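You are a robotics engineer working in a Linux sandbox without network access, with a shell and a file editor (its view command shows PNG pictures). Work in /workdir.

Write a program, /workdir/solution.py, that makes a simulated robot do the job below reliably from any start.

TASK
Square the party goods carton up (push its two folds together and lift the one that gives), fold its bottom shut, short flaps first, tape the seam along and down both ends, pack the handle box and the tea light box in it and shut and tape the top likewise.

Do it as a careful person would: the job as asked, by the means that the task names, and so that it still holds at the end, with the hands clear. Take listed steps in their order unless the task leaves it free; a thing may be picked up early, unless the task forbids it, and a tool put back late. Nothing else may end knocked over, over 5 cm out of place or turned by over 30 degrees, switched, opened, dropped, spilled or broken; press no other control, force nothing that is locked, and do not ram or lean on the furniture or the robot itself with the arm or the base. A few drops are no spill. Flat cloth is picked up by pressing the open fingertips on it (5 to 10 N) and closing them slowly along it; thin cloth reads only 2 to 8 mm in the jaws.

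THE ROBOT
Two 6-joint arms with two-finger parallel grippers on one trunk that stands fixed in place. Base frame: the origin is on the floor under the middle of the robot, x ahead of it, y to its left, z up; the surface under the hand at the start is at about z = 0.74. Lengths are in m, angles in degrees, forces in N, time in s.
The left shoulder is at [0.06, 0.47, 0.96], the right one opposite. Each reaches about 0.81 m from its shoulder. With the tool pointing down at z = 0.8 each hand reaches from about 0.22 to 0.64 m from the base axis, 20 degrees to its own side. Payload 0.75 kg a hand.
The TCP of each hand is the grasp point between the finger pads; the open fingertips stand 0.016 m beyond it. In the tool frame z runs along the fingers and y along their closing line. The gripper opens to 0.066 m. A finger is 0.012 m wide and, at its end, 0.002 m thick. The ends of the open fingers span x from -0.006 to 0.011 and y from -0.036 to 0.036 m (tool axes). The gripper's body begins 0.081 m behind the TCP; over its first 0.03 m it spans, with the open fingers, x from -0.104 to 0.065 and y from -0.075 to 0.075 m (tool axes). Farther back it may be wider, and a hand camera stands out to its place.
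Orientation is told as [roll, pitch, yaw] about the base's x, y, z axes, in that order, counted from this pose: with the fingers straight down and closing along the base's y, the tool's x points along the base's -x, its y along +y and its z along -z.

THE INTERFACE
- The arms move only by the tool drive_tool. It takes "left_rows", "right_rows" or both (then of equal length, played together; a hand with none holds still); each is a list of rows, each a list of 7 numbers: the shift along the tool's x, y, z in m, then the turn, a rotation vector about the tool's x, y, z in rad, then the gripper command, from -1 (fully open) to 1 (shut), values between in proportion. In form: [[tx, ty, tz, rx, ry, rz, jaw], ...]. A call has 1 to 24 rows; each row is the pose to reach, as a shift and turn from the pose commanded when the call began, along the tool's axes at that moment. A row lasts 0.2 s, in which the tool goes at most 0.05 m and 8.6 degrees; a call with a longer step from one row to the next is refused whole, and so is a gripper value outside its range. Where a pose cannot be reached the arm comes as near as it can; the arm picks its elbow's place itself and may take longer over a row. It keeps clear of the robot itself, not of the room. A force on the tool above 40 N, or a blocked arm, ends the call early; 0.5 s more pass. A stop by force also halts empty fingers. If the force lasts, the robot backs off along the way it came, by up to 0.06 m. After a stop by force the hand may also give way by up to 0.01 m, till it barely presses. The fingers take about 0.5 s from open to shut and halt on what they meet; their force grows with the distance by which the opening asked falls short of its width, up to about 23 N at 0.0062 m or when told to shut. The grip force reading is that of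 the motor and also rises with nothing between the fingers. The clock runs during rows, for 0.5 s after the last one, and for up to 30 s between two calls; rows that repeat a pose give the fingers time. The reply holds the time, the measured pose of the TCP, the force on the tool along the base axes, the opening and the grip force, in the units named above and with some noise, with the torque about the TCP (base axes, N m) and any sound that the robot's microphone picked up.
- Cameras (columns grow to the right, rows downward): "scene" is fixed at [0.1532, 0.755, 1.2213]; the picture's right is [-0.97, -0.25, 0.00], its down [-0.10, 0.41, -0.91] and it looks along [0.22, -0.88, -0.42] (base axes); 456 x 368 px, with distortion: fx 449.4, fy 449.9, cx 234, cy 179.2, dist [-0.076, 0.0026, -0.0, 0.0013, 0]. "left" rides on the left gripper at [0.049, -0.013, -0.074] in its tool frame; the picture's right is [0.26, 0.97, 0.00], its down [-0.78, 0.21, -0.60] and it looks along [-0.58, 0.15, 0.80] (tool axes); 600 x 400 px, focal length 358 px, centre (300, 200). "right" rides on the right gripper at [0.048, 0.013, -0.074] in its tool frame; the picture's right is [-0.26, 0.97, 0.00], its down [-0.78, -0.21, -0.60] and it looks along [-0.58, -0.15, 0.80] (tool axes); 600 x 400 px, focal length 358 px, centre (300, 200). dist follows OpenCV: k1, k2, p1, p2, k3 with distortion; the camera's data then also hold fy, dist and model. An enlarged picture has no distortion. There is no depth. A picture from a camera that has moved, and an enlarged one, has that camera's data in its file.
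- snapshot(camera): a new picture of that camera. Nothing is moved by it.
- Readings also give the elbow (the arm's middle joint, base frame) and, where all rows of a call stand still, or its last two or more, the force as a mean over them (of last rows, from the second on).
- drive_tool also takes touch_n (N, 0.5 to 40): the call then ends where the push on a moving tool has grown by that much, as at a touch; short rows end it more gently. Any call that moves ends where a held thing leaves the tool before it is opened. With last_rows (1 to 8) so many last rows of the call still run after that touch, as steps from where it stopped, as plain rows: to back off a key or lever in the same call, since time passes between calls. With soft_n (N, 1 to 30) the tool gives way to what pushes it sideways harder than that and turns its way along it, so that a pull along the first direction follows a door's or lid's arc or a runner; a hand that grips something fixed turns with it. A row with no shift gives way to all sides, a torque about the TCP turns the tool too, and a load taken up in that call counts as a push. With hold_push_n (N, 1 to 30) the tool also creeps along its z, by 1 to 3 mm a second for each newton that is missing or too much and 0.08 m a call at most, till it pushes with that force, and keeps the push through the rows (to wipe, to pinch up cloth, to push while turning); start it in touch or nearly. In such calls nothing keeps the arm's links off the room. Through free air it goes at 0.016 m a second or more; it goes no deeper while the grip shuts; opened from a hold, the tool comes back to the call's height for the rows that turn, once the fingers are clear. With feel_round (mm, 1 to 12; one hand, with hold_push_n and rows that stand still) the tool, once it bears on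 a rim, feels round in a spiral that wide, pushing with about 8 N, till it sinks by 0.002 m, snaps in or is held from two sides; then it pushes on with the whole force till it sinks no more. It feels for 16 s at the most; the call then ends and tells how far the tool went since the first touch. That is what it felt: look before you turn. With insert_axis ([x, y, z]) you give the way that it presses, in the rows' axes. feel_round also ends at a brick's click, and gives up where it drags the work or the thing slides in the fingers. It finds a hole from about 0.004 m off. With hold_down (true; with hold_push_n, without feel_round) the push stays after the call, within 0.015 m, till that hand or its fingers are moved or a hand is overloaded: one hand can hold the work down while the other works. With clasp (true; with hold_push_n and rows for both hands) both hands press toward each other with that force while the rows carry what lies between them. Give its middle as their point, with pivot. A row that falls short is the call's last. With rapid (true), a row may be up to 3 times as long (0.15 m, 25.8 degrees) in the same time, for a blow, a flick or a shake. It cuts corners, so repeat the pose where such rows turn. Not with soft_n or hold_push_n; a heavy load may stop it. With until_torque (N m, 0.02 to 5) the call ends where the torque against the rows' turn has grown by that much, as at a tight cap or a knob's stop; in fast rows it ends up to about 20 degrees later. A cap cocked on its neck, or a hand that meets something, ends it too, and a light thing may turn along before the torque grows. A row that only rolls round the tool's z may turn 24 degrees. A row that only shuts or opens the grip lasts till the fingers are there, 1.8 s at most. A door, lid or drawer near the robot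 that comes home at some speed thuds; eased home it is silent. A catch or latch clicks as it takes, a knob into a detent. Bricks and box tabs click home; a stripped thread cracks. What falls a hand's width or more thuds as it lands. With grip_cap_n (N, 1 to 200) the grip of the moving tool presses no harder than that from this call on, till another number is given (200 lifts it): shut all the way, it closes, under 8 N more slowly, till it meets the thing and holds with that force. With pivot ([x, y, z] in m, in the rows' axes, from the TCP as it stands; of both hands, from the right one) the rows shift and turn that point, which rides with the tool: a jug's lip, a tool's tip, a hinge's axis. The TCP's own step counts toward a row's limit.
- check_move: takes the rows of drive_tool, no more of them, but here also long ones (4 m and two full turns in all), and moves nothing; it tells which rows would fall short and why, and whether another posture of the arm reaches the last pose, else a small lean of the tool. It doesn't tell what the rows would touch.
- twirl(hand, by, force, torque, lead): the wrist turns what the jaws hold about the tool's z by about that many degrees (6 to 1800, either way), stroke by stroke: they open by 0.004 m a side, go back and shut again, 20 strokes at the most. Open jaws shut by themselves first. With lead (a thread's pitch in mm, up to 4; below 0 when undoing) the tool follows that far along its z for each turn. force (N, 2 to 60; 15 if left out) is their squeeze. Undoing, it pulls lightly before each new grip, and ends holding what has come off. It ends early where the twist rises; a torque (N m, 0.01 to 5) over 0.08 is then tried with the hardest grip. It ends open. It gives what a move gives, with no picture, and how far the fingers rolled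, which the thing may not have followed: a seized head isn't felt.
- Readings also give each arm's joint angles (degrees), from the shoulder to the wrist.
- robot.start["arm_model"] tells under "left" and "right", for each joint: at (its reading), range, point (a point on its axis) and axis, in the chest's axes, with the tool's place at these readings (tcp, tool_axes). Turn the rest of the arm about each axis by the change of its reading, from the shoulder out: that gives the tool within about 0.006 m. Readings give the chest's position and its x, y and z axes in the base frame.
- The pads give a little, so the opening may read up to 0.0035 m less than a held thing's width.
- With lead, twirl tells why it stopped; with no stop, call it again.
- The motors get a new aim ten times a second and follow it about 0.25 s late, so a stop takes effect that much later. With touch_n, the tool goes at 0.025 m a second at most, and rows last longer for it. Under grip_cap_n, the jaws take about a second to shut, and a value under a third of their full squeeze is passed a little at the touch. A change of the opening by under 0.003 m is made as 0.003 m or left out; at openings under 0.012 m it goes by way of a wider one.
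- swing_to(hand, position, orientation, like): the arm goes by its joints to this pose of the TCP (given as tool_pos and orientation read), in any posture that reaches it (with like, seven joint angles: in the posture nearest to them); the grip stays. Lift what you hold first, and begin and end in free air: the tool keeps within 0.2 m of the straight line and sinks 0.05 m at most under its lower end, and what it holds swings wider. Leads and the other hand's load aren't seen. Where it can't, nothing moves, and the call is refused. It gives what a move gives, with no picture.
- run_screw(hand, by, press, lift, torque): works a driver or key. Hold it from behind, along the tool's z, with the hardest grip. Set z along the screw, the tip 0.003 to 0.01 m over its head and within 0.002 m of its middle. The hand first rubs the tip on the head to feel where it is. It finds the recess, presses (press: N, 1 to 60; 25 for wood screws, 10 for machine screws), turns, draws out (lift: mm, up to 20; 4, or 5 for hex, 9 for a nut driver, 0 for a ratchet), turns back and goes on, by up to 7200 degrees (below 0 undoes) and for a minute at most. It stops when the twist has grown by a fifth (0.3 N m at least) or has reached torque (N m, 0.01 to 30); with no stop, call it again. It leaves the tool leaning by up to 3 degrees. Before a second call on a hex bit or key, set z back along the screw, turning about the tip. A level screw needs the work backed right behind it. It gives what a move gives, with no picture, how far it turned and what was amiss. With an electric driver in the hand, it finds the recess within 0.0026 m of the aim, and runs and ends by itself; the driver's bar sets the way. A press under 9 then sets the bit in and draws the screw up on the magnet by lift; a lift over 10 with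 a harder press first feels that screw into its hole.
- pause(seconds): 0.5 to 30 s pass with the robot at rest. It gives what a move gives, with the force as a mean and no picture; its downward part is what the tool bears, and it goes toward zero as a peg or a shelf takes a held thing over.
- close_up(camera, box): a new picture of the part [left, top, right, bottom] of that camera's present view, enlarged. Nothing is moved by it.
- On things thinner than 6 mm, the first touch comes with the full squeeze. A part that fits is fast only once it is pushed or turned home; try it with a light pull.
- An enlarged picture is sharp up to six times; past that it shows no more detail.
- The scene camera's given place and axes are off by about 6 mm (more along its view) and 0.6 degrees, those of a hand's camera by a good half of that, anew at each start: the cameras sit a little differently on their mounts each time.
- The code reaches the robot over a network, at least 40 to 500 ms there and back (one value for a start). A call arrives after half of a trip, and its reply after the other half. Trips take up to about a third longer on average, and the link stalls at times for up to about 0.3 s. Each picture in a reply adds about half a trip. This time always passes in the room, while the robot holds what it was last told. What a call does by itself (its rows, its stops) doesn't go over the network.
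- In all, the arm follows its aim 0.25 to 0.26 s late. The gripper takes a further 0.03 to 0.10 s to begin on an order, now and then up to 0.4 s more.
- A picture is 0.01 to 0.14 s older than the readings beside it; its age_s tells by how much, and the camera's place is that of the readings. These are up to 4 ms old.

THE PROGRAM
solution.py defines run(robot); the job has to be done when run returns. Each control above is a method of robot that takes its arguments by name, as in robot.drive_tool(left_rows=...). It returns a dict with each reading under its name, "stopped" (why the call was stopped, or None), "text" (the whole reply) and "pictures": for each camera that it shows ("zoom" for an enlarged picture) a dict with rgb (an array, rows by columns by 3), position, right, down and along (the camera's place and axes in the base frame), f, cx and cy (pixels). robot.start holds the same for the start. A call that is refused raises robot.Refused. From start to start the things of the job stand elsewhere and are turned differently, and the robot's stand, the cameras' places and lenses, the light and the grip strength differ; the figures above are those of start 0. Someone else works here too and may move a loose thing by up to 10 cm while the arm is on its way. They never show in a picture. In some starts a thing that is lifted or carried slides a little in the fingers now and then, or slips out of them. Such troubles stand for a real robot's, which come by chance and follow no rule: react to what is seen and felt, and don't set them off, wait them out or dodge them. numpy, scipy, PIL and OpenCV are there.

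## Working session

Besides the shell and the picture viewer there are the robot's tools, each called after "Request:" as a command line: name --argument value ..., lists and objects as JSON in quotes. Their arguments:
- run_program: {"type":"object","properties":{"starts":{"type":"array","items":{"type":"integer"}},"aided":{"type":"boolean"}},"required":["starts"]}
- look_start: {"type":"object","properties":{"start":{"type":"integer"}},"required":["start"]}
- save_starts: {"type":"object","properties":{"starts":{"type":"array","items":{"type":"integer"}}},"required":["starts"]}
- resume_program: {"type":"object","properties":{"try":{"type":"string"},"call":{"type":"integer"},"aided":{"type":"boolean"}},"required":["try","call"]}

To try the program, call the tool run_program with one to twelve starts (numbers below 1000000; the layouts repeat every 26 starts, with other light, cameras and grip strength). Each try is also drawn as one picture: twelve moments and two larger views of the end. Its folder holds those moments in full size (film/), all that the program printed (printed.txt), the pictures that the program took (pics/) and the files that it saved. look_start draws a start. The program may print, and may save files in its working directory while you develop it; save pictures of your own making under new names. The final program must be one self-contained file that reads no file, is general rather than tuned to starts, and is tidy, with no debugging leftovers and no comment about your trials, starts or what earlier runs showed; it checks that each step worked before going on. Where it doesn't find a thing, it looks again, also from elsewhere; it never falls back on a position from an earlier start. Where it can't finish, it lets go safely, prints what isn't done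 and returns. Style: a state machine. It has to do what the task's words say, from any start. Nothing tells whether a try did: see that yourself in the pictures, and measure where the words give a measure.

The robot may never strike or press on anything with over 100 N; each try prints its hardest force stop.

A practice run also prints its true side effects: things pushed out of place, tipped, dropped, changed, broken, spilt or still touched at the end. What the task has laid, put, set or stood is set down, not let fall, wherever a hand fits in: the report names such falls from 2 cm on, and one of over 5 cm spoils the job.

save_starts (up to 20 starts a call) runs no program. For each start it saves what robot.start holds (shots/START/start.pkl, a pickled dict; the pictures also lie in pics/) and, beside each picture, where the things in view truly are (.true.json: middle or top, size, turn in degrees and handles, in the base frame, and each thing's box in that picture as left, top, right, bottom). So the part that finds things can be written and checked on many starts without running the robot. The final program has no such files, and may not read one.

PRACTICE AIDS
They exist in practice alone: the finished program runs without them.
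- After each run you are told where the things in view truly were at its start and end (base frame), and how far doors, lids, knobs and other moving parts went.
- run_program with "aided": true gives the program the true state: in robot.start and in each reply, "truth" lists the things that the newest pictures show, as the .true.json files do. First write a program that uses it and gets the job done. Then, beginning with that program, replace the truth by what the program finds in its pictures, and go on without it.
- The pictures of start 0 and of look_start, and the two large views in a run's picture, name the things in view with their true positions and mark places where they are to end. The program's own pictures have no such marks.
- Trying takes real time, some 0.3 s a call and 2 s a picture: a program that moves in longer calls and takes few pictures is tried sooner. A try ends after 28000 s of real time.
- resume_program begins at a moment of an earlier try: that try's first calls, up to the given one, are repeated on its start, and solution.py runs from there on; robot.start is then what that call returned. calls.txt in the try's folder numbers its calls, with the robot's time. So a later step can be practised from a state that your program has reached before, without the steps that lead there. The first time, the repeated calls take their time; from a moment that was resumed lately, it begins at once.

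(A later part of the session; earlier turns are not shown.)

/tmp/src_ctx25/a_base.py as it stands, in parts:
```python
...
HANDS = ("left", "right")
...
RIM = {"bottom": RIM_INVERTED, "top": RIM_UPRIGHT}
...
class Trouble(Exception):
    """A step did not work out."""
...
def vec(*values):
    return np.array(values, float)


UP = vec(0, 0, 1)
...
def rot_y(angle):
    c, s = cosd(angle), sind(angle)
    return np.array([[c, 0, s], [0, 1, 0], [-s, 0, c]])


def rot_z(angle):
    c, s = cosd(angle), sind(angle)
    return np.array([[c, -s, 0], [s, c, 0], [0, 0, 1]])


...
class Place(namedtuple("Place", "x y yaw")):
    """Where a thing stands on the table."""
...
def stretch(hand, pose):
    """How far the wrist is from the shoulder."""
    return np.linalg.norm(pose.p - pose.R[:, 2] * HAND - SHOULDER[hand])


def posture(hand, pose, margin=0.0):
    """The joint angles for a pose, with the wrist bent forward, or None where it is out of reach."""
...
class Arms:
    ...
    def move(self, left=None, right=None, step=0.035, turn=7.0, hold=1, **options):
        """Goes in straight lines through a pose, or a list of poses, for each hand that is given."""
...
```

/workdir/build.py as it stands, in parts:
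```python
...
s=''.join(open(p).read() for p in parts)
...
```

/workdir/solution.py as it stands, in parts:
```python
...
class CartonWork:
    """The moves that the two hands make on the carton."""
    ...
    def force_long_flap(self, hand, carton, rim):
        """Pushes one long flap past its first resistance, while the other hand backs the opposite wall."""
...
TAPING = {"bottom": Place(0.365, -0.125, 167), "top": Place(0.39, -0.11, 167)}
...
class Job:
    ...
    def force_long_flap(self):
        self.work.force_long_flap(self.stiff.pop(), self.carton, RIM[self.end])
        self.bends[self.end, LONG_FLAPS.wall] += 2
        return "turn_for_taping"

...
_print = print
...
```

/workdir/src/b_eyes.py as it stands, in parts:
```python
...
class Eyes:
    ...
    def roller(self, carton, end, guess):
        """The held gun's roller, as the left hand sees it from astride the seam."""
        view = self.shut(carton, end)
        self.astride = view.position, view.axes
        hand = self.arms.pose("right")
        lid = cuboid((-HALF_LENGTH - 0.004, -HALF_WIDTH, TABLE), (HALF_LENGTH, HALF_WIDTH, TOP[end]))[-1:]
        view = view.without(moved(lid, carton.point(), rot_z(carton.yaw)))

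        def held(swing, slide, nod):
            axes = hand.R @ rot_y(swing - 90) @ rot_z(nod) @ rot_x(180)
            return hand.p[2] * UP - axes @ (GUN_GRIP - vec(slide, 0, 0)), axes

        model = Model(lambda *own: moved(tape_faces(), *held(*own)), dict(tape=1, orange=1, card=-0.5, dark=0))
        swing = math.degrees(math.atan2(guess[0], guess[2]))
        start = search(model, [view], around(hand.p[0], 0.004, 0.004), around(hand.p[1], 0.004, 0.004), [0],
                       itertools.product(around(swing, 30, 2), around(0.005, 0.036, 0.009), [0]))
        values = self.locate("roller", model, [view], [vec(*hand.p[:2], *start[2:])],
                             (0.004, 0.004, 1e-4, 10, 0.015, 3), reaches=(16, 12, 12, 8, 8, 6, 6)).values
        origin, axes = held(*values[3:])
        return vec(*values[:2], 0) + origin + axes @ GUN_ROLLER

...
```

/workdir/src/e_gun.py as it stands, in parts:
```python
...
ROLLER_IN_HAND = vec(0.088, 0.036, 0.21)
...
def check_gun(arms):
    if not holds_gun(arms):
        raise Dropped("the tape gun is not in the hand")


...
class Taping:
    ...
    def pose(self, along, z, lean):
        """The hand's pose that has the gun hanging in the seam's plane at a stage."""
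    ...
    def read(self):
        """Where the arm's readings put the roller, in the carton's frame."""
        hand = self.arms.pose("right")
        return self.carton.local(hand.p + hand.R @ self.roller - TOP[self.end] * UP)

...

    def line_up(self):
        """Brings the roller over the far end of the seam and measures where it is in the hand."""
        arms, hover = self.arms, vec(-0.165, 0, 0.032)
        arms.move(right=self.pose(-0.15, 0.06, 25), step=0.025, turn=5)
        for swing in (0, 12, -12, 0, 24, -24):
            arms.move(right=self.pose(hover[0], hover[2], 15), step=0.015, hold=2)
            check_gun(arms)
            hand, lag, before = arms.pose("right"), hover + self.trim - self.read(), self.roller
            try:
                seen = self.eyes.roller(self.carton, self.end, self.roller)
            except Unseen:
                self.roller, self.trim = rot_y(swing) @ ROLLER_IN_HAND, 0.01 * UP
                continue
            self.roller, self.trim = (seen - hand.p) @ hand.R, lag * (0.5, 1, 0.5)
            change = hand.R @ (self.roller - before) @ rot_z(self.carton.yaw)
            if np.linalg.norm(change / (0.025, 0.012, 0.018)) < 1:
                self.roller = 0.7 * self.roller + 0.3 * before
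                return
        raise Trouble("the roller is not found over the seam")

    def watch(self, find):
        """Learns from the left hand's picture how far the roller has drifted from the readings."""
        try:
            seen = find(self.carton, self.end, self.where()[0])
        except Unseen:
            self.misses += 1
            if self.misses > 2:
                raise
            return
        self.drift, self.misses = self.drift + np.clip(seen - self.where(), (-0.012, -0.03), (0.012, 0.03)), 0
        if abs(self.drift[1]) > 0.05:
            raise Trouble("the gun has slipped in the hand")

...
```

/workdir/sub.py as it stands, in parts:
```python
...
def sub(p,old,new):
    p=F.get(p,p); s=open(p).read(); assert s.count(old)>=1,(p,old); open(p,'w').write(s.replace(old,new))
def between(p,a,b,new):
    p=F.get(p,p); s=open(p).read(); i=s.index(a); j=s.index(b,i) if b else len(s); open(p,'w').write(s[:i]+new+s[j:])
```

```bash
cd /workdir && python3 - <<'E'
from sub import *
between('e','    def line_up(self):','    def watch(self, find):','''    def line_up(self):
        """Brings the roller over the far end of the seam and measures where it is in the hand.

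        The wrist's play can take the gun to and fro, so sightings that do not settle are averaged.
        """
        arms, hover, sightings = self.arms, vec(-0.165, 0, 0.032), []
        arms.move(right=self.pose(-0.15, 0.06, 25), step=0.025, turn=5)
        for swing in (0, 12, -12, 0, 24, -24):
            arms.move(right=self.pose(hover[0], hover[2], 15), step=0.015, hold=2)
            check_gun(arms)
            hand, lag, before = arms.pose("right"), hover + self.trim - self.read(), self.roller
            try:
                sightings.append((self.eyes.roller(self.carton, self.end, self.roller) - hand.p) @ hand.R)
            except Unseen:
                self.roller = rot_y(swing / 4) @ sightings[-1] if sightings else rot_y(swing) @ ROLLER_IN_HAND
                self.trim = 0.01 * UP
                continue
            self.roller, self.trim = sightings[-1], lag * (0.5, 1, 0.5)
            change = hand.R @ (self.roller - before) @ rot_z(self.carton.yaw)
            if np.linalg.norm(change / (0.025, 0.012, 0.018)) < 1:
                self.roller = 0.7 * self.roller + 0.3 * before
                return
            if len(sightings) > 2:
                self.roller = np.mean(sightings[-2:], axis=0)
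                return
        raise Trouble("the roller is not found over the seam")

''')
sub('b','''(0.004, 0.004, 1e-4, 10, 0.015, 3), reaches''','''(0.004, 0.004, 1e-4, 10, 0.015, 3), 0.35, reaches''')
E
grep -n "def line_up" -A30 src/e_gun.py | tail -8; cat sub.py; sed -n 1,427p src/c_hands.py
```

```text
277-                self.roller = np.mean(sightings[-2:], axis=0)
278-                return
279-        raise Trouble("the roller is not found over the seam")
280-
281-    def watch(self, find):
282-        """Learns from the left hand's picture how far the roller has drifted from the readings."""
283-        try:
284-            seen = find(self.carton, self.end, self.where()[0])
import os; os.chdir('/workdir')
F=dict(a='src/a_base.py',b='src/b_eyes.py',c='src/c_hands.py',d='src/d_boxes.py',e='src/e_gun.py',f='src/f_job.py',z='src/z_dev.py')
def sub(p,old,new):
    p=F.get(p,p); s=open(p).read(); assert s.count(old)>=1,(p,old); open(p,'w').write(s.replace(old,new))
def between(p,a,b,new):
    p=F.get(p,p); s=open(p).read(); i=s.index(a); j=s.index(b,i) if b else len(s); open(p,'w').write(s[:i]+new+s[j:])


# ---------------------------------------------------------------------------- handling the carton

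BLANK_MIDDLE = sum(FOLDS.values()) / 2
ROLLING_AXIS = TABLE + 0.235
CLASPS, PRESS = (17, 15, 13), 16
OVERBEND = 135
TWIST = 40
GIVEN, JAMMED, RESISTING = 0.028, 0.046, 9

# A way to roll: the left hand's wall, the heights of the walls' middle before and after, the clasp's
# offset from it (ahead, up), the angle, and the hands' twist and droop at the outset.
Way = namedtuple("Way", "wall heights offset angle twist droop")
STAND_UP = Way(0, (TABLE + HALF_WIDTH, RIM_INVERTED - WALL / 2), (-0.03, 0.015), 90, 45, 0)
TURN_OVER = Way(-90, (RIM_INVERTED - WALL / 2, RIM_UPRIGHT - WALL / 2), (0, -0.024), -180, 195, 4)
CARRY_LEVEL = {end: Way(-90, (rim - WALL / 2,) * 2, (0, 0), 0, 15, 0) for end, rim in RIM.items()}

# A pair of flaps: the left hand's wall, its hinge's distance from the middle and height over the rim, how
# far toward the robot the hands pinch and tilt, their outward lean at the outset and the end, and the bend.
Flaps = namedtuple("Flaps", "wall hinge lift nearer tilt leans bend")
SHORT_FLAPS = Flaps(0, HALF_LENGTH - BOARD / 2, 0, -0.01, 15, (0, 24), 72)
LONG_FLAPS = Flaps(-90, HALF_WIDTH - BOARD / 2, BOARD, 0.03, 25, (6, 33), 60)
SPREADING = LONG_FLAPS._replace(leans=(6, 16), bend=-16)


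def flap_point(carton, outward, hinge, rim, angle, radius, sideways=0.0):
    """A point just off a flap's outer face; outward is its wall's bearing in the carton's frame."""
    wall = Place(carton.x, carton.y, carton.yaw + outward)
    return wall.point(hinge - radius * sind(angle) + 0.003 * cosd(angle), sideways,
                      rim + radius * cosd(angle) + 0.003 * sind(angle))


def on_long_flap(hand, carton, rim, angle, radius=0.058, tilt=45, rise=0.0):
    """The open hand with its tips on the long flap of its side."""
    outward, sideways = -90 * SIDE[hand], 0.03 * (hand == "right")
    point = flap_point(carton, outward, 0.085, rim + BOARD, angle, radius, sideways) + rise * UP
    return tip_at(point, leaning(carton.yaw + outward, tilt), OPEN)


def leant_in(point, azimuth, tilt, roll):
    """The open left hand with its tips at point, tilted further than asked where its reach needs that."""
    poses = [tip_at(point, leaning(azimuth, tilt + more, roll), OPEN) for more in range(20)]
    return next((pose for pose in poses if stretch("left", pose) < 0.593), poses[-1])


class CartonWork:
    """The moves that the two hands make on the carton."""

    def __init__(self, arms):
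        self.arms = arms
        self.pressing, self.resisted = None, []

    def drag(self, start, goal, grips):
        """Slides the flat blank under the fingertips; grips says how far along it each hand presses."""
        arms, steps = self.arms, math.ceil(max(start.distance(goal) / 0.02, abs(goal.yaw - start.yaw) / 4, 1))
        places = [start.toward(goal, share) for share in np.linspace(0, 1, steps + 1)]
        paths = {hand: self.pressing_path(hand, places, along) for hand, along in grips.items()}
        if not all(paths.values()):
            return False
        push = dict.fromkeys(paths, 0.0)

        def press(index):
            arms.move(**{hand: pushing(hand, path[index], -push[hand] * UP) for hand, path in paths.items()},
                      step=0.015)
            for hand in paths:
                push[hand] += np.clip(0.4 * (PRESS - arms.force(hand)[2]), -5, 5)

        arms.swing(**{hand: shifted(path[0], 0.12 * UP) for hand, path in paths.items()})
        arms.move(**{hand: shifted(path[0], 0.015 * UP) for hand, path in paths.items()})
        for _ in range(8):
            press(0)
            if all(arms.force(hand)[2] > 0.7 * PRESS for hand in paths):
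                break
        for index in range(1, steps + 1):
            press(index)
        arms.move(**{hand: shifted(path[-1], 0.03 * UP) for hand, path in paths.items()}, step=0.015)
        arms.move(**{hand: shifted(path[-1], 0.12 * UP) for hand, path in paths.items()})
        return True

    @staticmethod
    def pressing_path(hand, places, along):
        """The most upright hand that reaches a spot of the blank at all of its places, if any does."""
        across = float(np.clip(min(place.point(along)[0] for place in places) - 0.35, -0.09, 0.04))
        points = [place.point(along, across, TABLE + 0.012) for place in places]
        lean = azimuth_of(SHOULDER[hand] - np.mean(points, axis=0))
        for tilt in (5, 15, 23, 30):
            path = [tip_at(point, leaning(lean, tilt), SHUT) for point in points]
            if within_reach(hand, shifted(path[0], 0.12 * UP), *path, shifted(path[-1], 0.12 * UP)):
                return path
        return None

    def raise_fold(self, blank, opening):
        """Pushes the two folds together and lifts the right one, till the carton lies open on its side.

        That fold gives only when its upper layer is pushed. So the right hand, leaning outward,
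        stands on its outer finger, and the opening sets the height of the inner one.
        """
        arms = self.arms
        along = heading(blank.yaw)
        jaws = {"left": SHUT, "right": jaw_for(opening)}
        axes = {hand: leaning(blank.yaw + 90 - 90 * SIDE[hand], 29, -90 * SIDE[hand]) for hand in HANDS}
        inner = {"left": TIP, "right": TIP + vec(0, opening / 2, 0)}
        standing = {"left": TABLE, "right": TABLE + opening * sind(29)}

        def finger(hand, point, inward=0.0, down=0.0):
            force = -inward * SIDE[hand] * along - down * UP
            return pushing(hand, Pose(point - axes[hand] @ inner[hand], axes[hand], jaws[hand]), force)

        def beside(hand, rise, down=0.0):
            return finger(hand, blank.point(FOLDS[hand] + SIDE[hand] * 0.018, 0, standing[hand] + rise), 0, down)

        def where(hand):
            pose = arms.pose(hand)
            return pose.p + pose.R @ inner[hand]

        arms.swing(**{hand: beside(hand, 0.13) for hand in HANDS})
        arms.both(lambda hand: beside(hand, 0.02))
        hovering = HANDS
        for rise in np.arange(0.008, -0.012, -0.003):
            if hovering:
                arms.move(**{hand: beside(hand, rise, 8) for hand in hovering}, step=0.006)
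            hovering = [hand for hand in hovering if arms.force(hand)[2] < 9]
        floor, stop = where("left")[2], where("right")
        arms.move(right=finger("right", stop, 0, 12))

        def anchor():
            return blank.point(blank.local(where("left"))[0], 0, floor)

        half, down, track = (FOLDS["left"] - FOLDS["right"]) / 2, 6.5, [anchor()]
        while len(track) < 16:
            arms.move(left=finger("left", anchor(), 15, down), step=0.008)
            track.append(anchor())
            apart = self.spare(half) > 0.028
            if len(track) > 2 and np.linalg.norm(track[-1] - track[-3]) < 0.003 and not apart:
                break
            sticking = apart and np.linalg.norm(track[-1] - track[-2]) < 0.003
            riding = where("left")[2] - floor - 0.002
            down = np.clip(down + 800 * riding - 1.5 * sticking, min(3, down - 3 * sticking), 10)
        self.check_clasp(half)
        jaws["right"] = jaw_for(opening + 0.004)
        corner = where("left")
        arms.move(left=finger("left", corner, 15, 9), right=finger("right", stop, 20, 10), step=0.006, hold=2)
        arms.move(right=finger("right", where("right") + 0.025 * UP, 21), step=0.005, hold=2)
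        corner, length = where("left"), np.linalg.norm(where("left") - where("right"))

        def lifting(angle, force, down=0.0):
            point = corner - (length - 0.17 + 0.17 * cosd(angle)) * along + (0.006 + 0.17 * sind(angle)) * UP
            inward, _, up = force * unit(corner - point) @ rot_z(blank.yaw)
            return finger("right", point, inward, down - up)

        arms.move(left=finger("left", corner, 11, 8), right=[lifting(20, 18), lifting(30, 14), lifting(38, 11)],
                  step=0.01)
        print("gave", length - np.linalg.norm(where("left") - where("right")))  # DEV
        gave = np.linalg.norm(where("left") - where("right")) < length - 0.008
        if gave:
            arms.move(left=finger("left", corner, 9, 8), right=lifting(50, 7), step=0.01)
            axes["left"] = leaning(blank.yaw, 45, -90)
            arms.move(left=finger("left", corner, 5, 6), step=0.01)
            arms.move(right=[lifting(angle, 5) for angle in range(55, 106, 5)], step=0.015)
            arms.move(left=finger("left", corner, 1, 2), right=lifting(105, 0, 5), step=0.01)
        else:
            arms.move(right=[lifting(25, 10), lifting(10, 10), lifting(2, 8)], step=0.01)
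        arms.move(left=[finger("left", corner + out * along + up * UP)
                        for out, up in ((0.006, 0.005), (0.028, 0.03), (0.14, 0.25))], step=0.02)
        if gave:
            arms.move(right=[lifting(angle, 0) for angle in range(111, OVERBEND + 1, 4)], step=0.012, hold=2)
            arms.move(right=[lifting(angle, 0) for angle in range(OVERBEND, 110, -4)], step=0.012)
        arms.move(right=[finger("right", where("right") - distance * axes["right"][:, 2])
                         for distance in (0.01, 0.05, 0.15)], step=0.012)

    def roll(self, start, goal, way):
        """Clasps two opposite walls and turns the carton about the line between the hands.

        The hands stay nearly square to the walls, since a fingertip that leans slides off. The open left
        hand meets its wall first and gives the turn; the shut right hand bears on one point opposite.
        """
        arms = self.arms
        half = HALF_WIDTH if way.wall % 180 else HALF_LENGTH
        start_z, goal_z = way.heights
        jaws = {"left": OPEN, "right": SHUT}

        def palm(hand, place, z, angle, outside):
            frame = rot_z(place.yaw + way.wall - 90)
            offset = vec(way.offset[0], SIDE[hand] * (half + outside), way.offset[1])
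            axes = rot_x(SIDE[hand] * way.droop) @ rot_y(way.twist + angle) @ leaning(SIDE[hand] * 90, 90)
            return tip_at(place.point(z=z) + frame @ rot_y(angle) @ offset, frame @ axes, jaws[hand])

        def clasp(hand, place, z, angle):
            force = -SIDE[hand] * squeeze * heading(place.yaw + way.wall)
            return pushing(hand, palm(hand, place, z, angle, 0), force)

        def height(angle):
            return (rot_y(angle) @ vec(way.offset[0], 0, way.offset[1]))[2]

        def tips():
            return np.mean([arms.tip(hand)[2] for hand in HANDS])

        def in_reach(place):
            return all(posture(hand, palm(hand, place, start_z + rise, 0, outside)) is not None
                       for hand in HANDS for rise, outside in ((0.2, 0.08), (0, 0.05), (0, -0.02)))

        # Where the hands cannot meet the walls squarely, their clasp turns the carton to them.
        turns = [start._replace(yaw=start.yaw + off) for off in sorted(range(-36, 37, 3), key=abs)]
        start = next(filter(in_reach, turns), start)
        arms.swing(**{hand: palm(hand, start, start_z + 0.2, 0, 0.08) for hand in HANDS})
        arms.both(lambda hand: palm(hand, start, start_z + 0.004, 0, 0.05))
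        arms.both(lambda hand: palm(hand, start, start_z + 0.004, 0, 0.01 - 0.02 * SIDE[hand]), step=0.012)
        for squeeze in CLASPS:
            with contextlib.suppress(Trouble):
                arms.both(lambda hand: clasp(hand, start, start_z + 0.004, 0), step=0.01, hold=2)
                break
        else:
            raise Trouble("the hands are stopped short of their clasp")
        self.check_clasp(half)
        sag = tips() - start_z - height(0)
        arms.both(lambda hand: [clasp(hand, start.toward(goal, share), start_z + 0.025, 0)
                                for share in np.linspace(0, 1, 6)], step=0.02, turn=5.1, hold=0)
        arms.both(lambda hand: [clasp(hand, goal, ROLLING_AXIS - height(angle), angle)
                                for angle in np.linspace(0, way.angle, abs(way.angle) // 10 + 1) if way.angle]
                  + [clasp(hand, goal, goal_z + 0.02, way.angle)], step=0.02, turn=5.1)
        self.check_clasp(half)
        above = tips() - (goal_z + height(way.angle) + sag) + 0.004
        with contextlib.suppress(Trouble):  # A stop by force, too, means that the carton is down.
            while above > 0 and sum(arms.force(hand)[2] for hand in HANDS) < 26:
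                arms.both(lambda hand: shifted(arms.command[hand], -min(above, 0.01) * UP), step=0.008)
                above -= min(above, 0.01)
        arms.both(lambda hand: palm(hand, goal, goal_z + 0.005 + max(above, 0), way.angle, 0.03), step=0.01)
        arms.both(lambda hand: palm(hand, goal, goal_z + 0.2, way.angle, 0.09))

    def spare(self, half):
        """By how much the hands' tips are farther apart than twice half."""
        return np.linalg.norm(self.arms.tip("left") - self.arms.tip("right")) - 2 * half

    def check_clasp(self, half):
        print("span", round(self.spare(half), 4))  # DEV
        if not -0.028 < self.spare(half) < 0.045:
            raise Trouble("the carton is not between the hands")

    def steer(self, start, goal, rim):
        """Slides and turns the carton, holding it by the long flap that stands nearer to the right hand."""
        arms = self.arms

        def hand(place, rise, jaw):
            point = place.point(along, HALF_WIDTH - BOARD / 2, rim + FLAP - 0.03 + rise)
            return tip_at(point, leaning(place.yaw + 180, tilt), jaw)

        for along, tilt in ((0, 12), (0, 20), (-0.04, 20), (-0.04, 29), (-0.08, 29)):
            if stretch("right", hand(start, 0.07, OPEN)) < 0.596:
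                break
        arms.swing(right=hand(start, 0.07, OPEN))
        trim = arms.settle(right=hand(start, 0.07, OPEN))["right"]
        arms.move(right=shifted(hand(start, 0, OPEN), trim), step=0.015)
        arms.grip("right", SHUT, hold=4, grip_cap_n=200)
        self.check_pinch("right")
        steps = math.ceil(max(abs(goal.yaw - start.yaw) / 5, 1))
        arms.move(right=[shifted(hand(start.toward(goal, share), 0.004, SHUT), trim)
                         for share in np.linspace(0, 1, steps + 1)], step=0.015)
        arms.settle(axes=(1, 1, 0), tolerance=0.003, right=hand(goal, 0, SHUT))
        arms.grip("right", OPEN)
        arms.move(right=shifted(arms.command["right"], 0.08 * UP), step=0.025)

    def bend_flaps(self, flaps, carton, goal, rim, fresh):
        """Pinches two opposite flaps, which draws the limp carton square, takes it to goal and bends the flaps.

        A fresh crease resists and then gives at once, so each flap stays caged between its hand's fingers.
        A flap that has given before leans in and is not pinched, only pushed. Returns how far the hands were held back.
        """
        arms = self.arms

        def cage(hand, place, angle, rise=0.0, jaw=None):
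            wall = Place(place.x, place.y, place.yaw + flaps.wall + 90 - 90 * SIDE[hand])
            lean = np.interp(angle / flaps.bend, (0, 1), flaps.leans)
            opening = 0.027 * sind(angle + lean) + 0.004 if angle > 0 else 0
            point = wall.point(flaps.hinge - 0.058 * sind(angle) - opening / 2 * cosd(lean), flaps.nearer * SIDE[hand],
                               rim + flaps.lift + 0.058 * cosd(angle) + opening / 2 * sind(lean) + rise)
            axes = rot_z(wall.yaw) @ rot_y(lean + 150 * rise) @ leaning(90 * SIDE[hand], flaps.tilt)
            return tip_at(point, axes, jaw_for(opening) if jaw is None else jaw)

        over = {hand: cage(hand, carton, 0, 0.06, OPEN) for hand in HANDS}
        arms.swing(**over)
        trims = arms.settle(**over)
        arms.both(lambda hand: shifted(cage(hand, carton, 0, 0, OPEN), trims[hand]), step=0.02)
        arms.both(lambda hand: shifted(cage(hand, carton, 0), trims[hand]), hold=4, grip_cap_n=200)
        for hand in HANDS * fresh:
            self.check_pinch(hand)
        arms.both(lambda hand: [shifted(cage(hand, carton.toward(goal, share), 0, 0.002), trims[hand])
                                for share in np.linspace(0, 1, 5)], step=0.012, turn=4)
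        for angle in np.linspace(0, flaps.bend, 10 if flaps.bend > 0 else 3)[1:]:
            arms.both(lambda hand: shifted(cage(hand, goal, angle), trims[hand]), step=0.005, hold=0)
            held_back = max(np.linalg.norm((arms.pose(hand).p - arms.command[hand].p)[:2]) for hand in HANDS)
            if held_back > JAMMED:
                angle = 0
                arms.both(lambda hand: shifted(cage(hand, goal, 0, 0, jaw_for(0.02)), trims[hand]), step=0.01)
                break
        self.resisted = [hand for hand in HANDS if arms.force(hand)[2] > RESISTING]
        print("flap held back", round(held_back, 3), self.resisted)  # DEV
        arms.both(lambda hand: shifted(cage(hand, goal, min(angle, 40), 0.06, jaw_for(0.04)), trims[hand]), step=0.02)
        return float(held_back)

    def check_pinch(self, hand):
        print("flap", self.arms.width(hand))  # DEV
        if not 0.0005 < self.arms.width(hand) < 0.008:
            raise Trouble("the flap is not between the fingers")

    def crease_short_flaps(self, carton, rim):
        """Presses both short flaps in against their walls, so that they stay below the rim when let go.

        The hands are twisted, which lets their bodies sink in between the long flaps. Where the
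        carton is out of square, the flaps' corners catch on the rim, and a sway frees them.
        """
        arms = self.arms

        def finger(hand, angle, radius, tilt, sway=0.0):
            outward = 90 - 90 * SIDE[hand]
            point = flap_point(carton, outward, 0.12, rim, angle, radius, sway)
            return tip_at(point, leaning(carton.yaw + outward, tilt, 180 + TWIST * SIDE[hand]), SHUT)

        def pressing(hand, tilt):
            while stretch(hand, finger(hand, 152 - tilt, 0.05, tilt)) > 0.59:
                tilt += 2
            return pushing(hand, finger(hand, 152 - tilt, 0.05, tilt), 9 * SIDE[hand] * heading(carton.yaw) - 3 * UP)

        arms.swing(**{hand: shifted(finger(hand, 5, 0.06, 25), 0.09 * UP) for hand in HANDS})
        arms.both(lambda hand: finger(hand, 5, 0.065, 25))
        arms.both(lambda hand: [finger(hand, 58, 0.055, 25), finger(hand, 80, 0.048, 22)], step=0.015, hold=0)
        for sway in (0, -0.008, -0.016, 0.008, 0.016, -0.012, -0.024, 0):
            arms.both(lambda hand: pushing(hand, finger(hand, 108, 0.045, 18, sway), -8 * UP), step=0.008, hold=2)
            if max(arms.tip(hand)[2] for hand in HANDS) < rim - 0.006:
                break
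        else:
            raise Trouble("the short flaps do not pass the rim")
        arms.both(lambda hand: [finger(hand, 125, 0.045, 10), finger(hand, 140, 0.045, 8)], step=0.015, hold=0)
        for lean in (0, 13, -13, 0):
            arms.both(lambda hand: pressing(hand, lean * SIDE[hand] if lean else 5), step=0.012, turn=4, hold=3)
        arms.both(lambda hand: [finger(hand, angle, 0.045, 6) for angle in (135, 110, 85)]
                  + [shifted(finger(hand, 85, 0.04, 5), 0.04 * UP), shifted(finger(hand, 85, 0.03, 25), 0.12 * UP)],
                  step=0.02)

    def force_long_flap(self, hand, carton, rim):
        """Pushes one long flap past its first resistance, while the other hand backs the opposite wall."""
        arms, other = self.arms, HANDS[hand == "left"]

        def fingers(*place, **options):
            return on_long_flap(hand, carton, rim, *place, **options)

        def backing(outside, rise):
            outward = carton.yaw - 90 * SIDE[other]
            return shifted(on_long_flap(other, carton, rim, 0, 0, 55, rise), outside * heading(outward))

        arms.swing(**{hand: fingers(-10, 0.07, 55, 0.05), other: backing(0.03, 0.1)})
        arms.move(**{hand: fingers(-5, 0.068, 55), other: backing(0.02, -0.025)})
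        arms.move(**{hand: fingers(20, 0.068, 52), other: backing(-0.006, -0.025)}, step=0.012, hold=0)
        arms.move(**{hand: [fingers(40, 0.07, 50), fingers(55, 0.07), fingers(66, 0.068), fingers(78, 0.062)]},
                  step=0.008, hold=2)
        arms.move(**{hand: [fingers(55), fingers(35), fingers(10, tilt=55, rise=0.05)],
                     other: [backing(0.02, -0.025), backing(0.03, 0.03), backing(0.03, 0.1)]}, step=0.02)

    def shut_long_flaps(self, carton, rim, order):
        """Folds both long flaps down and leaves the left hand astride the seam, holding them.

        The hand with the softer flap has to go first, since its press keeps the carton from sliding.
        """
        arms = self.arms

        def fingers(hand, *place, **options):
            return on_long_flap(hand, carton, rim, *place, **options)

        arms.swing(**{hand: fingers(hand, -10, 0.07, 55, 0.05) for hand in HANDS})
        arms.both(lambda hand: fingers(hand, -5, 0.066, 55))
        arms.both(lambda hand: fingers(hand, 30, 0.064, 50), step=0.012, hold=0)
        for hand in order:
            path = [fingers(hand, 50, 0.062)] + [fingers(hand, angle) for angle in (62, 74, 85)]
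            arms.move(**{hand: path + [pushing(hand, fingers(hand, 90), -16 * UP)]}, step=0.012)
        arms.move(left=[fingers("left", angle) for angle in (75, 55, 35)] + [fingers("left", 20, tilt=52, rise=0.04)],
                  step=0.02)
        self.hold_seam(carton, rim + BOARD)
        arms.move(right=[fingers("right", 90, rise=0.02), fingers("right", 30, 0.08, rise=0.02),
                         fingers("right", -45, 0.09, rise=0.06)], step=0.02)

    def hold_seam(self, carton, top):
        """Brings the left hand down astride the near end of the seam, taking the left flap along."""
        arms = self.arms

        def astride(across, height):
            return leant_in(carton.point(0.078, across, top + height), carton.yaw - 22, 30, 0)

        arms.swing(left=astride(-0.05, 0.10))
        arms.move(left=astride(-0.04, 0.06))
        trim = arms.settle(axes=(1, 1, 0), left=astride(-0.04, 0.06))["left"]
        arms.move(left=[shifted(astride(*stage), trim) for stage in ((-0.02, 0.04), (-0.008, 0.025), (0, 0.008))],
                  step=0.012)
        self.bear_down(shifted(astride(0, 0), trim))

    def bear_down(self, pose):
        """Presses the left hand on the carton's top, whose height is felt since the readings may be off."""
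        for rise in (0.014, 0.007, 0):
            self.pressing = pushing("left", shifted(pose, rise * UP), -18 * UP)
            self.press()
            if self.arms.force("left")[2] > 20:
                break

    def press(self):
        self.arms.move(left=self.pressing, step=0.01)

    def lift_left(self):
        """Takes the left hand off the carton's top and to the side."""
        lifted = drawn_in("left", shifted(self.arms.pose("left", OPEN), 0.025 * UP))
        self.arms.move(left=[lifted, shifted(lifted, vec(0.02, 0.2, 0.04))], step=0.025)

    def watch_from_left(self, carton, top):
        """Turns the left hand's camera on the carton's top from the side, clear of the gun's way."""
        sight, camera = unit(vec(-0.34, 0.12, 0.93)), vec(0.049, -0.013, -0.074)
        axes = leaning(86, 60, 180)
        self.arms.swing(left=Pose(carton.point(-0.015, 0, top) - axes @ (0.37 * sight + camera), axes, OPEN))

    def steady(self, carton, top):
        """Presses on the left flap from the side, clear of the seam, so that the carton does not slide."""
        arms = self.arms

        def fingers(across, height):
            return leant_in(carton.point(0, across, top + height), carton.yaw - 90, 30, 180)

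        arms.swing(left=fingers(-0.2, 0.06))
        arms.move(left=fingers(-0.06, 0.026), step=0.025)
        trim = arms.settle(axes=(1, 1, 0), tolerance=0.003, left=fingers(-0.06, 0.026))["left"]
        self.bear_down(shifted(fingers(-0.066, 0), trim))
```

```bash
cd /workdir && python3 build.py troubles=12 && python3 - <<'E'
import solution as S, numpy as np
from solution import *
class FakeArms:
    def __init__(s): s.bad=[]; s.worst={'left':0,'right':0}
    def chk(s,**k):
        for h in HANDS:
            if h in k:
                for p in (k[h] if isinstance(k[h],list) else [k[h]]):
                    s.worst[h]=max(s.worst[h],stretch(h,p))
                    if posture(h,p) is None: s.bad.append((h,p.p.round(3)))
    swing=move=chk
for end in RIM:
  for hand in HANDS:
    for d in ((0,0,0),(0.02,-0.02,0),(0.02,0,-8),(0.0,-0.025,8),(-0.02,0.02,0)):
        a=FakeArms(); w=CartonWork(a); c=Place(*(vec(*TAPING[end])+d))
        w.force_long_flap(hand,c,RIM[end])
        S._print(end,hand,d,{k:round(v,3) for k,v in a.worst.items()},len(a.bad))
E
grep -n "def move" -A45 src/a_base.py | head -90
```

```text
bottom left (0, 0, 0) {'left': np.float64(0.575), 'right': np.float64(0.348)} 0
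bottom left (0.02, -0.02, 0) {'left': np.float64(0.602), 'right': np.float64(0.362)} 0
bottom left (0.02, 0, -8) {'left': np.float64(0.607), 'right': np.float64(0.334)} 2
bottom left (0.0, -0.025, 8) {'left': np.float64(0.576), 'right': np.float64(0.378)} 0
bottom left (-0.02, 0.02, 0) {'left': np.float64(0.548), 'right': np.float64(0.337)} 0
bottom right (0, 0, 0) {'left': np.float64(0.529), 'right': np.float64(0.384)} 0
bottom right (0.02, -0.02, 0) {'left': np.float64(0.555), 'right': np.float64(0.392)} 0
bottom right (0.02, 0, -8) {'left': np.float64(0.579), 'right': np.float64(0.382)} 0
bottom right (0.0, -0.025, 8) {'left': np.float64(0.513), 'right': np.float64(0.395)} 0
bottom right (-0.02, 0.02, 0) {'left': np.float64(0.503), 'right': np.float64(0.379)} 0
top left (0, 0, 0) {'left': np.float64(0.56), 'right': np.float64(0.331)} 0
top left (0.02, -0.02, 0) {'left': np.float64(0.588), 'right': np.float64(0.346)} 0
top left (0.02, 0, -8) {'left': np.float64(0.595), 'right': np.float64(0.315)} 0
top left (0.0, -0.025, 8) {'left': np.float64(0.561), 'right': np.float64(0.364)} 0
top left (-0.02, 0.02, 0) {'left': np.float64(0.532), 'right': np.float64(0.318)} 0
top right (0, 0, 0) {'left': np.float64(0.512), 'right': np.float64(0.381)} 0
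top right (0.02, -0.02, 0) {'left': np.float64(0.539), 'right': np.float64(0.389)} 0
top right (0.02, 0, -8) {'left': np.float64(0.566), 'right': np.float64(0.379)} 0
top right (0.0, -0.025, 8) {'left': np.float64(0.496), 'right': np.float64(0.392)} 0
top right (-0.02, 0.02, 0) {'left': np.float64(0.485), 'right': np.float64(0.375)} 0
276:    def move(self, left=None, right=None, step=0.035, turn=7.0, hold=1, **options):
277-        """Goes in straight lines through a pose, or a list of poses, for each hand that is given."""
278-        paths = {hand: path if isinstance(path, list) else [path]
279-                 for hand, path in zip(HANDS, (left, right)) if path is not None}
280-        rows = {hand: [self.command[hand]] for hand in paths}
281-        for index in range(max(len(path) for path in paths.values())):
282-            legs = {}
283-            for hand, path in paths.items():
284-                start, goal = rows[hand][-1], path[min(index, len(path) - 1)]
285-                legs[hand] = start, goal, rotvec(start.R.T @ goal.R)
286-            count = max(max(np.linalg.norm(goal.p - start.p) / step, math.degrees(np.linalg.norm(arc)) / turn)
287-                        for start, goal, arc in legs.values())
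288-            count = max(1, math.ceil(count - 1e-6))
289-            for hand, (start, goal, arc) in legs.items():
290-                rows[hand] += [Pose(start.p + (goal.p - start.p) * share, start.R @ turned(arc * share), goal.jaw)
291-                               for share in np.arange(1, count + 1) / count]
292-        rows = {hand: poses[1:] + poses[-1:] * hold for hand, poses in rows.items()}
293-        for hand, poses in rows.items():
294-            if posture(hand, poses[-1]) is None:
295-                raise Trouble(f"the {hand} hand cannot reach {poses[-1].p.round(3)}")
296-        for first in range(0, len(next(iter(rows.values()))), 24):
297-            self.drive({hand: poses[first:first + 24] for hand, poses in rows.items()}, options)
298-
299-    def drive(self, rows, options):
300-        arguments = dict(options)
301-        for hand, poses in rows.items():
302-            p, axes, _ = self.command[hand]
303-            arguments[hand + "_rows"] = [
304-                [float(v) for v in (*((pose.p - p) @ axes), *rotvec(axes.T @ pose.R), pose.jaw)] for pose in poses]
305-        loads = {hand: np.linalg.norm(self.force(hand)) for hand in HANDS}
306-        reply = self.call("drive_tool", **arguments)
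307-        self.command.update({hand: poses[-1] for hand, poses in rows.items()})
308-        stop = reply["stopped"] or next((line for line in reply["text"].splitlines() if "out of reach" in line), None)
309-        for hand in HANDS:
310-            # The robot eases off a hand that is overloaded, and does not say so.
311-            pose = self.pose(hand, self.command[hand].jaw)
312-            eased = loads[hand] > 30 and np.linalg.norm(self.force(hand)) < 7
313-            if eased and hand in rows:
314-                eased = np.linalg.norm(pose.p - self.command[hand].p) > 0.035
315-                stop = stop or eased and f"the {hand} hand was overloaded"
316-            if eased or reply["stopped"] or (stop and hand in rows):
317-                self.command[hand] = pose
318-        if stop:
319-            raise (Dropped if "left the tool" in stop else Trouble)(stop.split(";")[0])
320-
321-    def both(self, path_of, **options):
```

Request:
run_program --starts '[208,210,211,217,218,221,222,223,225,229,230,232]'

```text
start 208: the program ran to its end; ended at 1117 s after 656 calls; force stops 0; side effects: none; picture: runs/167_start208/film.png
truly, at the start (base frame, m): party goods carton middle [0.271, -0.126, 0.742], turned -64.0 degrees; handle box middle [0.27, 0.193, 0.759], turned -99.0 degrees; party goods carton inside top [0.222, -0.15, 0.828], turned -64.0 degrees; tea light box middle [0.443, 0.113, 0.758], turned -46.0 degrees; party goods carton back wall middle [0.345, -0.279, 0.752], turned to 178.0 degrees (shut 90.0, open 0.0); party goods carton back top flap middle [0.438, -0.233, 0.752], turned to 0.0 degrees (shut 90.0, open 0.0); party goods carton left top flap middle [0.345, -0.051, 0.749], turned to 0.0 degrees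 (shut 90.0, open 0.0); party goods carton back bottom flap middle [0.252, -0.324, 0.752], turned to 0.0 degrees (shut 90.0, open 0.0); party goods carton front top flap middle [0.364, -0.08, 0.742], turned to 0.0 degrees (shut 90.0, open 0.0); party goods carton left wall middle [0.255, -0.094, 0.749], turned to 2.0 degrees (shut 90.0, open 0.0); party goods carton left bottom flap middle [0.165, -0.138, 0.749], turned to 0.0 degrees (shut 90.0, open 0.0); carton leaflet middle [0.694, -0.292, 0.873], turned -97.0 degrees
truly, at the end (base frame, m): party goods carton middle [0.38, -0.19, 0.802], turned 169.0 degrees; party goods carton back top flap middle [0.402, -0.062, 0.863], turned to 90.2 degrees (shut 90.0, open 0.0); party goods carton back wall middle [0.41, -0.019, 0.802], turned to 91.4 degrees (shut 90.0, open 0.0); party goods carton left top flap middle [0.472, -0.121, 0.859], turned to 89.9 degrees (shut 90.0, open 0.0); party goods carton right top flap middle [0.318, -0.089, 0.858], turned to 91.1 degrees (shut 90.0, open 0.0); party goods carton front top flap middle [0.389, -0.148, 0.863], turned to 89.8 degrees (shut 90.0, open 0.0); party goods carton left wall middle [0.515, -0.128, 0.802], turned to 88.6 degrees (shut 90.0, open 0.0); party goods carton right wall middle [0.275, -0.081, 0.802], turned to 88.6 degrees (shut 90.0, open 0.0); party goods carton back bottom flap middle [0.402, -0.062, 0.742], turned to 90.0 degrees (shut 90.0, open 0.0)
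truly, parts that move: party goods carton back wall turns from 90 (shut) to 0 (open) degrees: 178 at the start, 46.4 to 178 on the way, 91.4 at the end; party goods carton back top flap turns from 90 (shut) to 0 (open) degrees: 0 at the start, -10.9 to 90.3 on the way, 90.2 at the end; party goods carton left top flap turns from 90 (shut) to 0 (open) degrees: 0 at the start, 0 to 148.8 on the way, 89.9 at the end; party goods carton back bottom flap turns from 90 (shut) to 0 (open) degrees: 0 at the start, -4 to 90.3 on the way, 90 at the end; party goods carton front top flap turns from 90 (shut) to 0 (open) degrees: 0 at the start, -9.5 to 90.3 on the way, 89.8 at the end; party goods carton left wall turns from 90 (shut) to 0 (open) degrees: 2 at the start, 2 to 133.6 on the way, 88.6 at the end; party goods carton left bottom flap turns from 90 (shut) to 0 (open) degrees: 0 at the start, -0.1 to 161.7 on the way, 89.7 at the end; party goods carton front bottom flap turns from 90 (shut) to 0 (open) degrees: 0 at the start, -4.4 to 90.3 on the way, 90 at the end
rips {'far': 3, 'top': 11, 'near': 3}
pack handle box -0.0033016813189375993 [-0.4  0.4  3.4]
pack tea light box -0.00042864835185796313 [ 2.1 -0.3  8.1]
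rips {'far': 4, 'top': 12, 'near': 4}
END top None []

start 210: the program ran to its end; ended at 1121 s after 690 calls; force stops 0; side effects: none; picture: runs/167_start210/film.png
truly, at the start (base frame, m): party goods carton middle [0.436, -0.219, 0.742], turned -75.0 degrees; handle box middle [0.358, 0.029, 0.759], turned -85.0 degrees; party goods carton inside top [0.383, -0.233, 0.828], turned -75.0 degrees; tea light box middle [0.5, 0.041, 0.758], turned -49.0 degrees; party goods carton back wall middle [0.479, -0.384, 0.752], turned to 178.0 degrees (shut 90.0, open 0.0); party goods carton back bottom flap middle [0.379, -0.41, 0.752], turned to 0.0 degrees (shut 90.0, open 0.0); party goods carton left wall middle [0.427, -0.186, 0.749], turned to 2.0 degrees (shut 90.0, open 0.0); party goods carton left bottom flap middle [0.33, -0.211, 0.749], turned to 0.0 degrees (shut 90.0, open 0.0); party goods carton back top flap middle [0.579, -0.357, 0.752], turned to 0.0 degrees (shut 90.0, open 0.0); party goods carton left top flap middle [0.523, -0.16, 0.749], turned to 0.0 degrees (shut 90.0, open 0.0); party goods carton front bottom flap middle [0.335, -0.246, 0.742], turned to 0.0 degrees (shut 90.0, open 0.0); party goods carton front top flap middle [0.536, -0.193, 0.742], turned to 0.0 degrees (shut 90.0, open 0.0); blue tape gun middle [0.578, -0.619, 0.769], turned 28.0 degrees
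truly, at the end (base frame, m): party goods carton middle [0.372, -0.194, 0.802], turned 164.0 degrees; party goods carton back top flap middle [0.402, -0.067, 0.863], turned to 90.1 degrees (shut 90.0, open 0.0); party goods carton back wall middle [0.414, -0.026, 0.802], turned to 92.3 degrees (shut 90.0, open 0.0); party goods carton right top flap middle [0.318, -0.086, 0.857], turned to 93.0 degrees (shut 90.0, open 0.0); party goods carton left top flap middle [0.468, -0.133, 0.859], turned to 90.0 degrees (shut 90.0, open 0.0); party goods carton front top flap middle [0.384, -0.153, 0.863], turned to 90.2 degrees (shut 90.0, open 0.0); party goods carton right wall middle [0.276, -0.076, 0.802], turned to 87.7 degrees (shut 90.0, open 0.0); party goods carton left wall middle [0.51, -0.144, 0.802], turned to 87.7 degrees (shut 90.0, open 0.0)
truly, parts that move: party goods carton back wall turns from 90 (shut) to 0 (open) degrees: 178 at the start, 52.4 to 178 on the way, 92.3 at the end; party goods carton back bottom flap turns from 90 (shut) to 0 (open) degrees: 0 at the start, -6.2 to 90.3 on the way, 90 at the end; party goods carton left wall turns from 90 (shut) to 0 (open) degrees: 2 at the start, 2 to 127.6 on the way, 87.7 at the end; party goods carton left bottom flap turns from 90 (shut) to 0 (open) degrees: 0 at the start, 0 to 166.8 on the way, 89.8 at the end; party goods carton back top flap turns from 90 (shut) to 0 (open) degrees: 0 at the start, -12.9 to 90.3 on the way, 90.1 at the end; party goods carton left top flap turns from 90 (shut) to 0 (open) degrees: 0 at the start, -0.9 to 148.9 on the way, 90 at the end; party goods carton front bottom flap turns from 90 (shut) to 0 (open) degrees: 0 at the start, -4.4 to 90.5 on the way,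 90 at the end; party goods carton front top flap turns from 90 (shut) to 0 (open) degrees: 0 at the start, -12.5 to 90.3 on the way, 90.2 at the end
rips {'far': 3, 'top': 11, 'near': 3}
pack handle box 0.002698318681062295 [-3.1  4.3 10.1]
pack tea light box 0.005571351648141931 [ 12.5 -15.6   9.6]
rips {'far': 3, 'top': 12, 'near': 3}
END top None []

start 211: the program ran to its end; ended at 1105 s after 672 calls; force stops 0; side effects: none; picture: runs/167_start211/film.png
truly, at the start (base frame, m): handle box middle [0.357, 0.129, 0.759], turned 51.0 degrees; party goods carton inside top [0.477, -0.227, 0.828], turned -103.0 degrees; tea light box middle [0.533, 0.037, 0.758], turned -1.0 degrees; party goods carton back bottom flap middle [0.39, -0.381, 0.752], turned to 0.0 degrees (shut 90.0, open 0.0); party goods carton back wall middle [0.491, -0.405, 0.752], turned to 178.0 degrees (shut 90.0, open 0.0); party goods carton front bottom flap middle [0.429, -0.216, 0.742], turned to 0.0 degrees (shut 90.0, open 0.0); party goods carton left bottom flap middle [0.441, -0.183, 0.749], turned to 0.0 degrees (shut 90.0, open 0.0); party goods carton left wall middle [0.538, -0.206, 0.749], turned to 2.0 degrees (shut 90.0, open 0.0); party goods carton back top flap middle [0.592, -0.429, 0.752], turned to 0.0 degrees (shut 90.0, open 0.0); party goods carton front top flap middle [0.631, -0.264, 0.742], turned to 0.0 degrees (shut 90.0, open 0.0); party goods carton left top flap middle [0.635, -0.229, 0.749], turned to 0.0 degrees (shut 90.0, open 0.0)
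truly, at the end (base frame, m): party goods carton middle [0.385, -0.196, 0.802], turned 166.0 degrees; party goods carton back top flap middle [0.409, -0.068, 0.863], turned to 90.1 degrees (shut 90.0, open 0.0); party goods carton back wall middle [0.419, -0.026, 0.802], turned to 92.3 degrees (shut 90.0, open 0.0); party goods carton left top flap middle [0.478, -0.131, 0.859], turned to 90.0 degrees (shut 90.0, open 0.0); party goods carton right top flap middle [0.326, -0.091, 0.857], turned to 92.7 degrees (shut 90.0, open 0.0); party goods carton front top flap middle [0.395, -0.154, 0.863], turned to 90.2 degrees (shut 90.0, open 0.0); party goods carton left wall middle [0.52, -0.139, 0.802], turned to 87.7 degrees (shut 90.0, open 0.0); party goods carton right wall middle [0.284, -0.082, 0.802], turned to 87.7 degrees (shut 90.0, open 0.0)
truly, parts that move: party goods carton back bottom flap turns from 90 (shut) to 0 (open) degrees: 0 at the start, -8 to 90.3 on the way, 90 at the end; party goods carton back wall turns from 90 (shut) to 0 (open) degrees: 178 at the start, 51.2 to 178 on the way, 92.3 at the end; party goods carton front bottom flap turns from 90 (shut) to 0 (open) degrees: 0 at the start, -7.5 to 90.4 on the way, 90 at the end; party goods carton left bottom flap turns from 90 (shut) to 0 (open) degrees: 0 at the start, -0.1 to 166.6 on the way, 89.8 at the end; party goods carton left wall turns from 90 (shut) to 0 (open) degrees: 2 at the start, 2 to 128.8 on the way, 87.7 at the end; party goods carton back top flap turns from 90 (shut) to 0 (open) degrees: 0 at the start, -10.7 to 90.3 on the way, 90.1 at the end; party goods carton front top flap turns from 90 (shut) to 0 (open) degrees: 0 at the start, -13.2 to 90.4 on the way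, 90.2 at the end; party goods carton left top flap turns from 90 (shut) to 0 (open) degrees: 0 at the start, -0.1 to 148.8 on the way, 90 at the end
rips {'far': 4, 'top': 13, 'near': 3}
pack handle box -0.0006016813189376746 [-3.2  8.7  8.1]
pack tea light box 0.0034713516481420514 [ 1.9 -4.1  9.6]
rips {'far': 5, 'top': 12, 'near': 3}
END top None []

start 217: the program ran to its end; ended at 1350 s after 796 calls; force stops 1, the hardest at 40 N; side effects: none; picture: runs/167_start217/film.png
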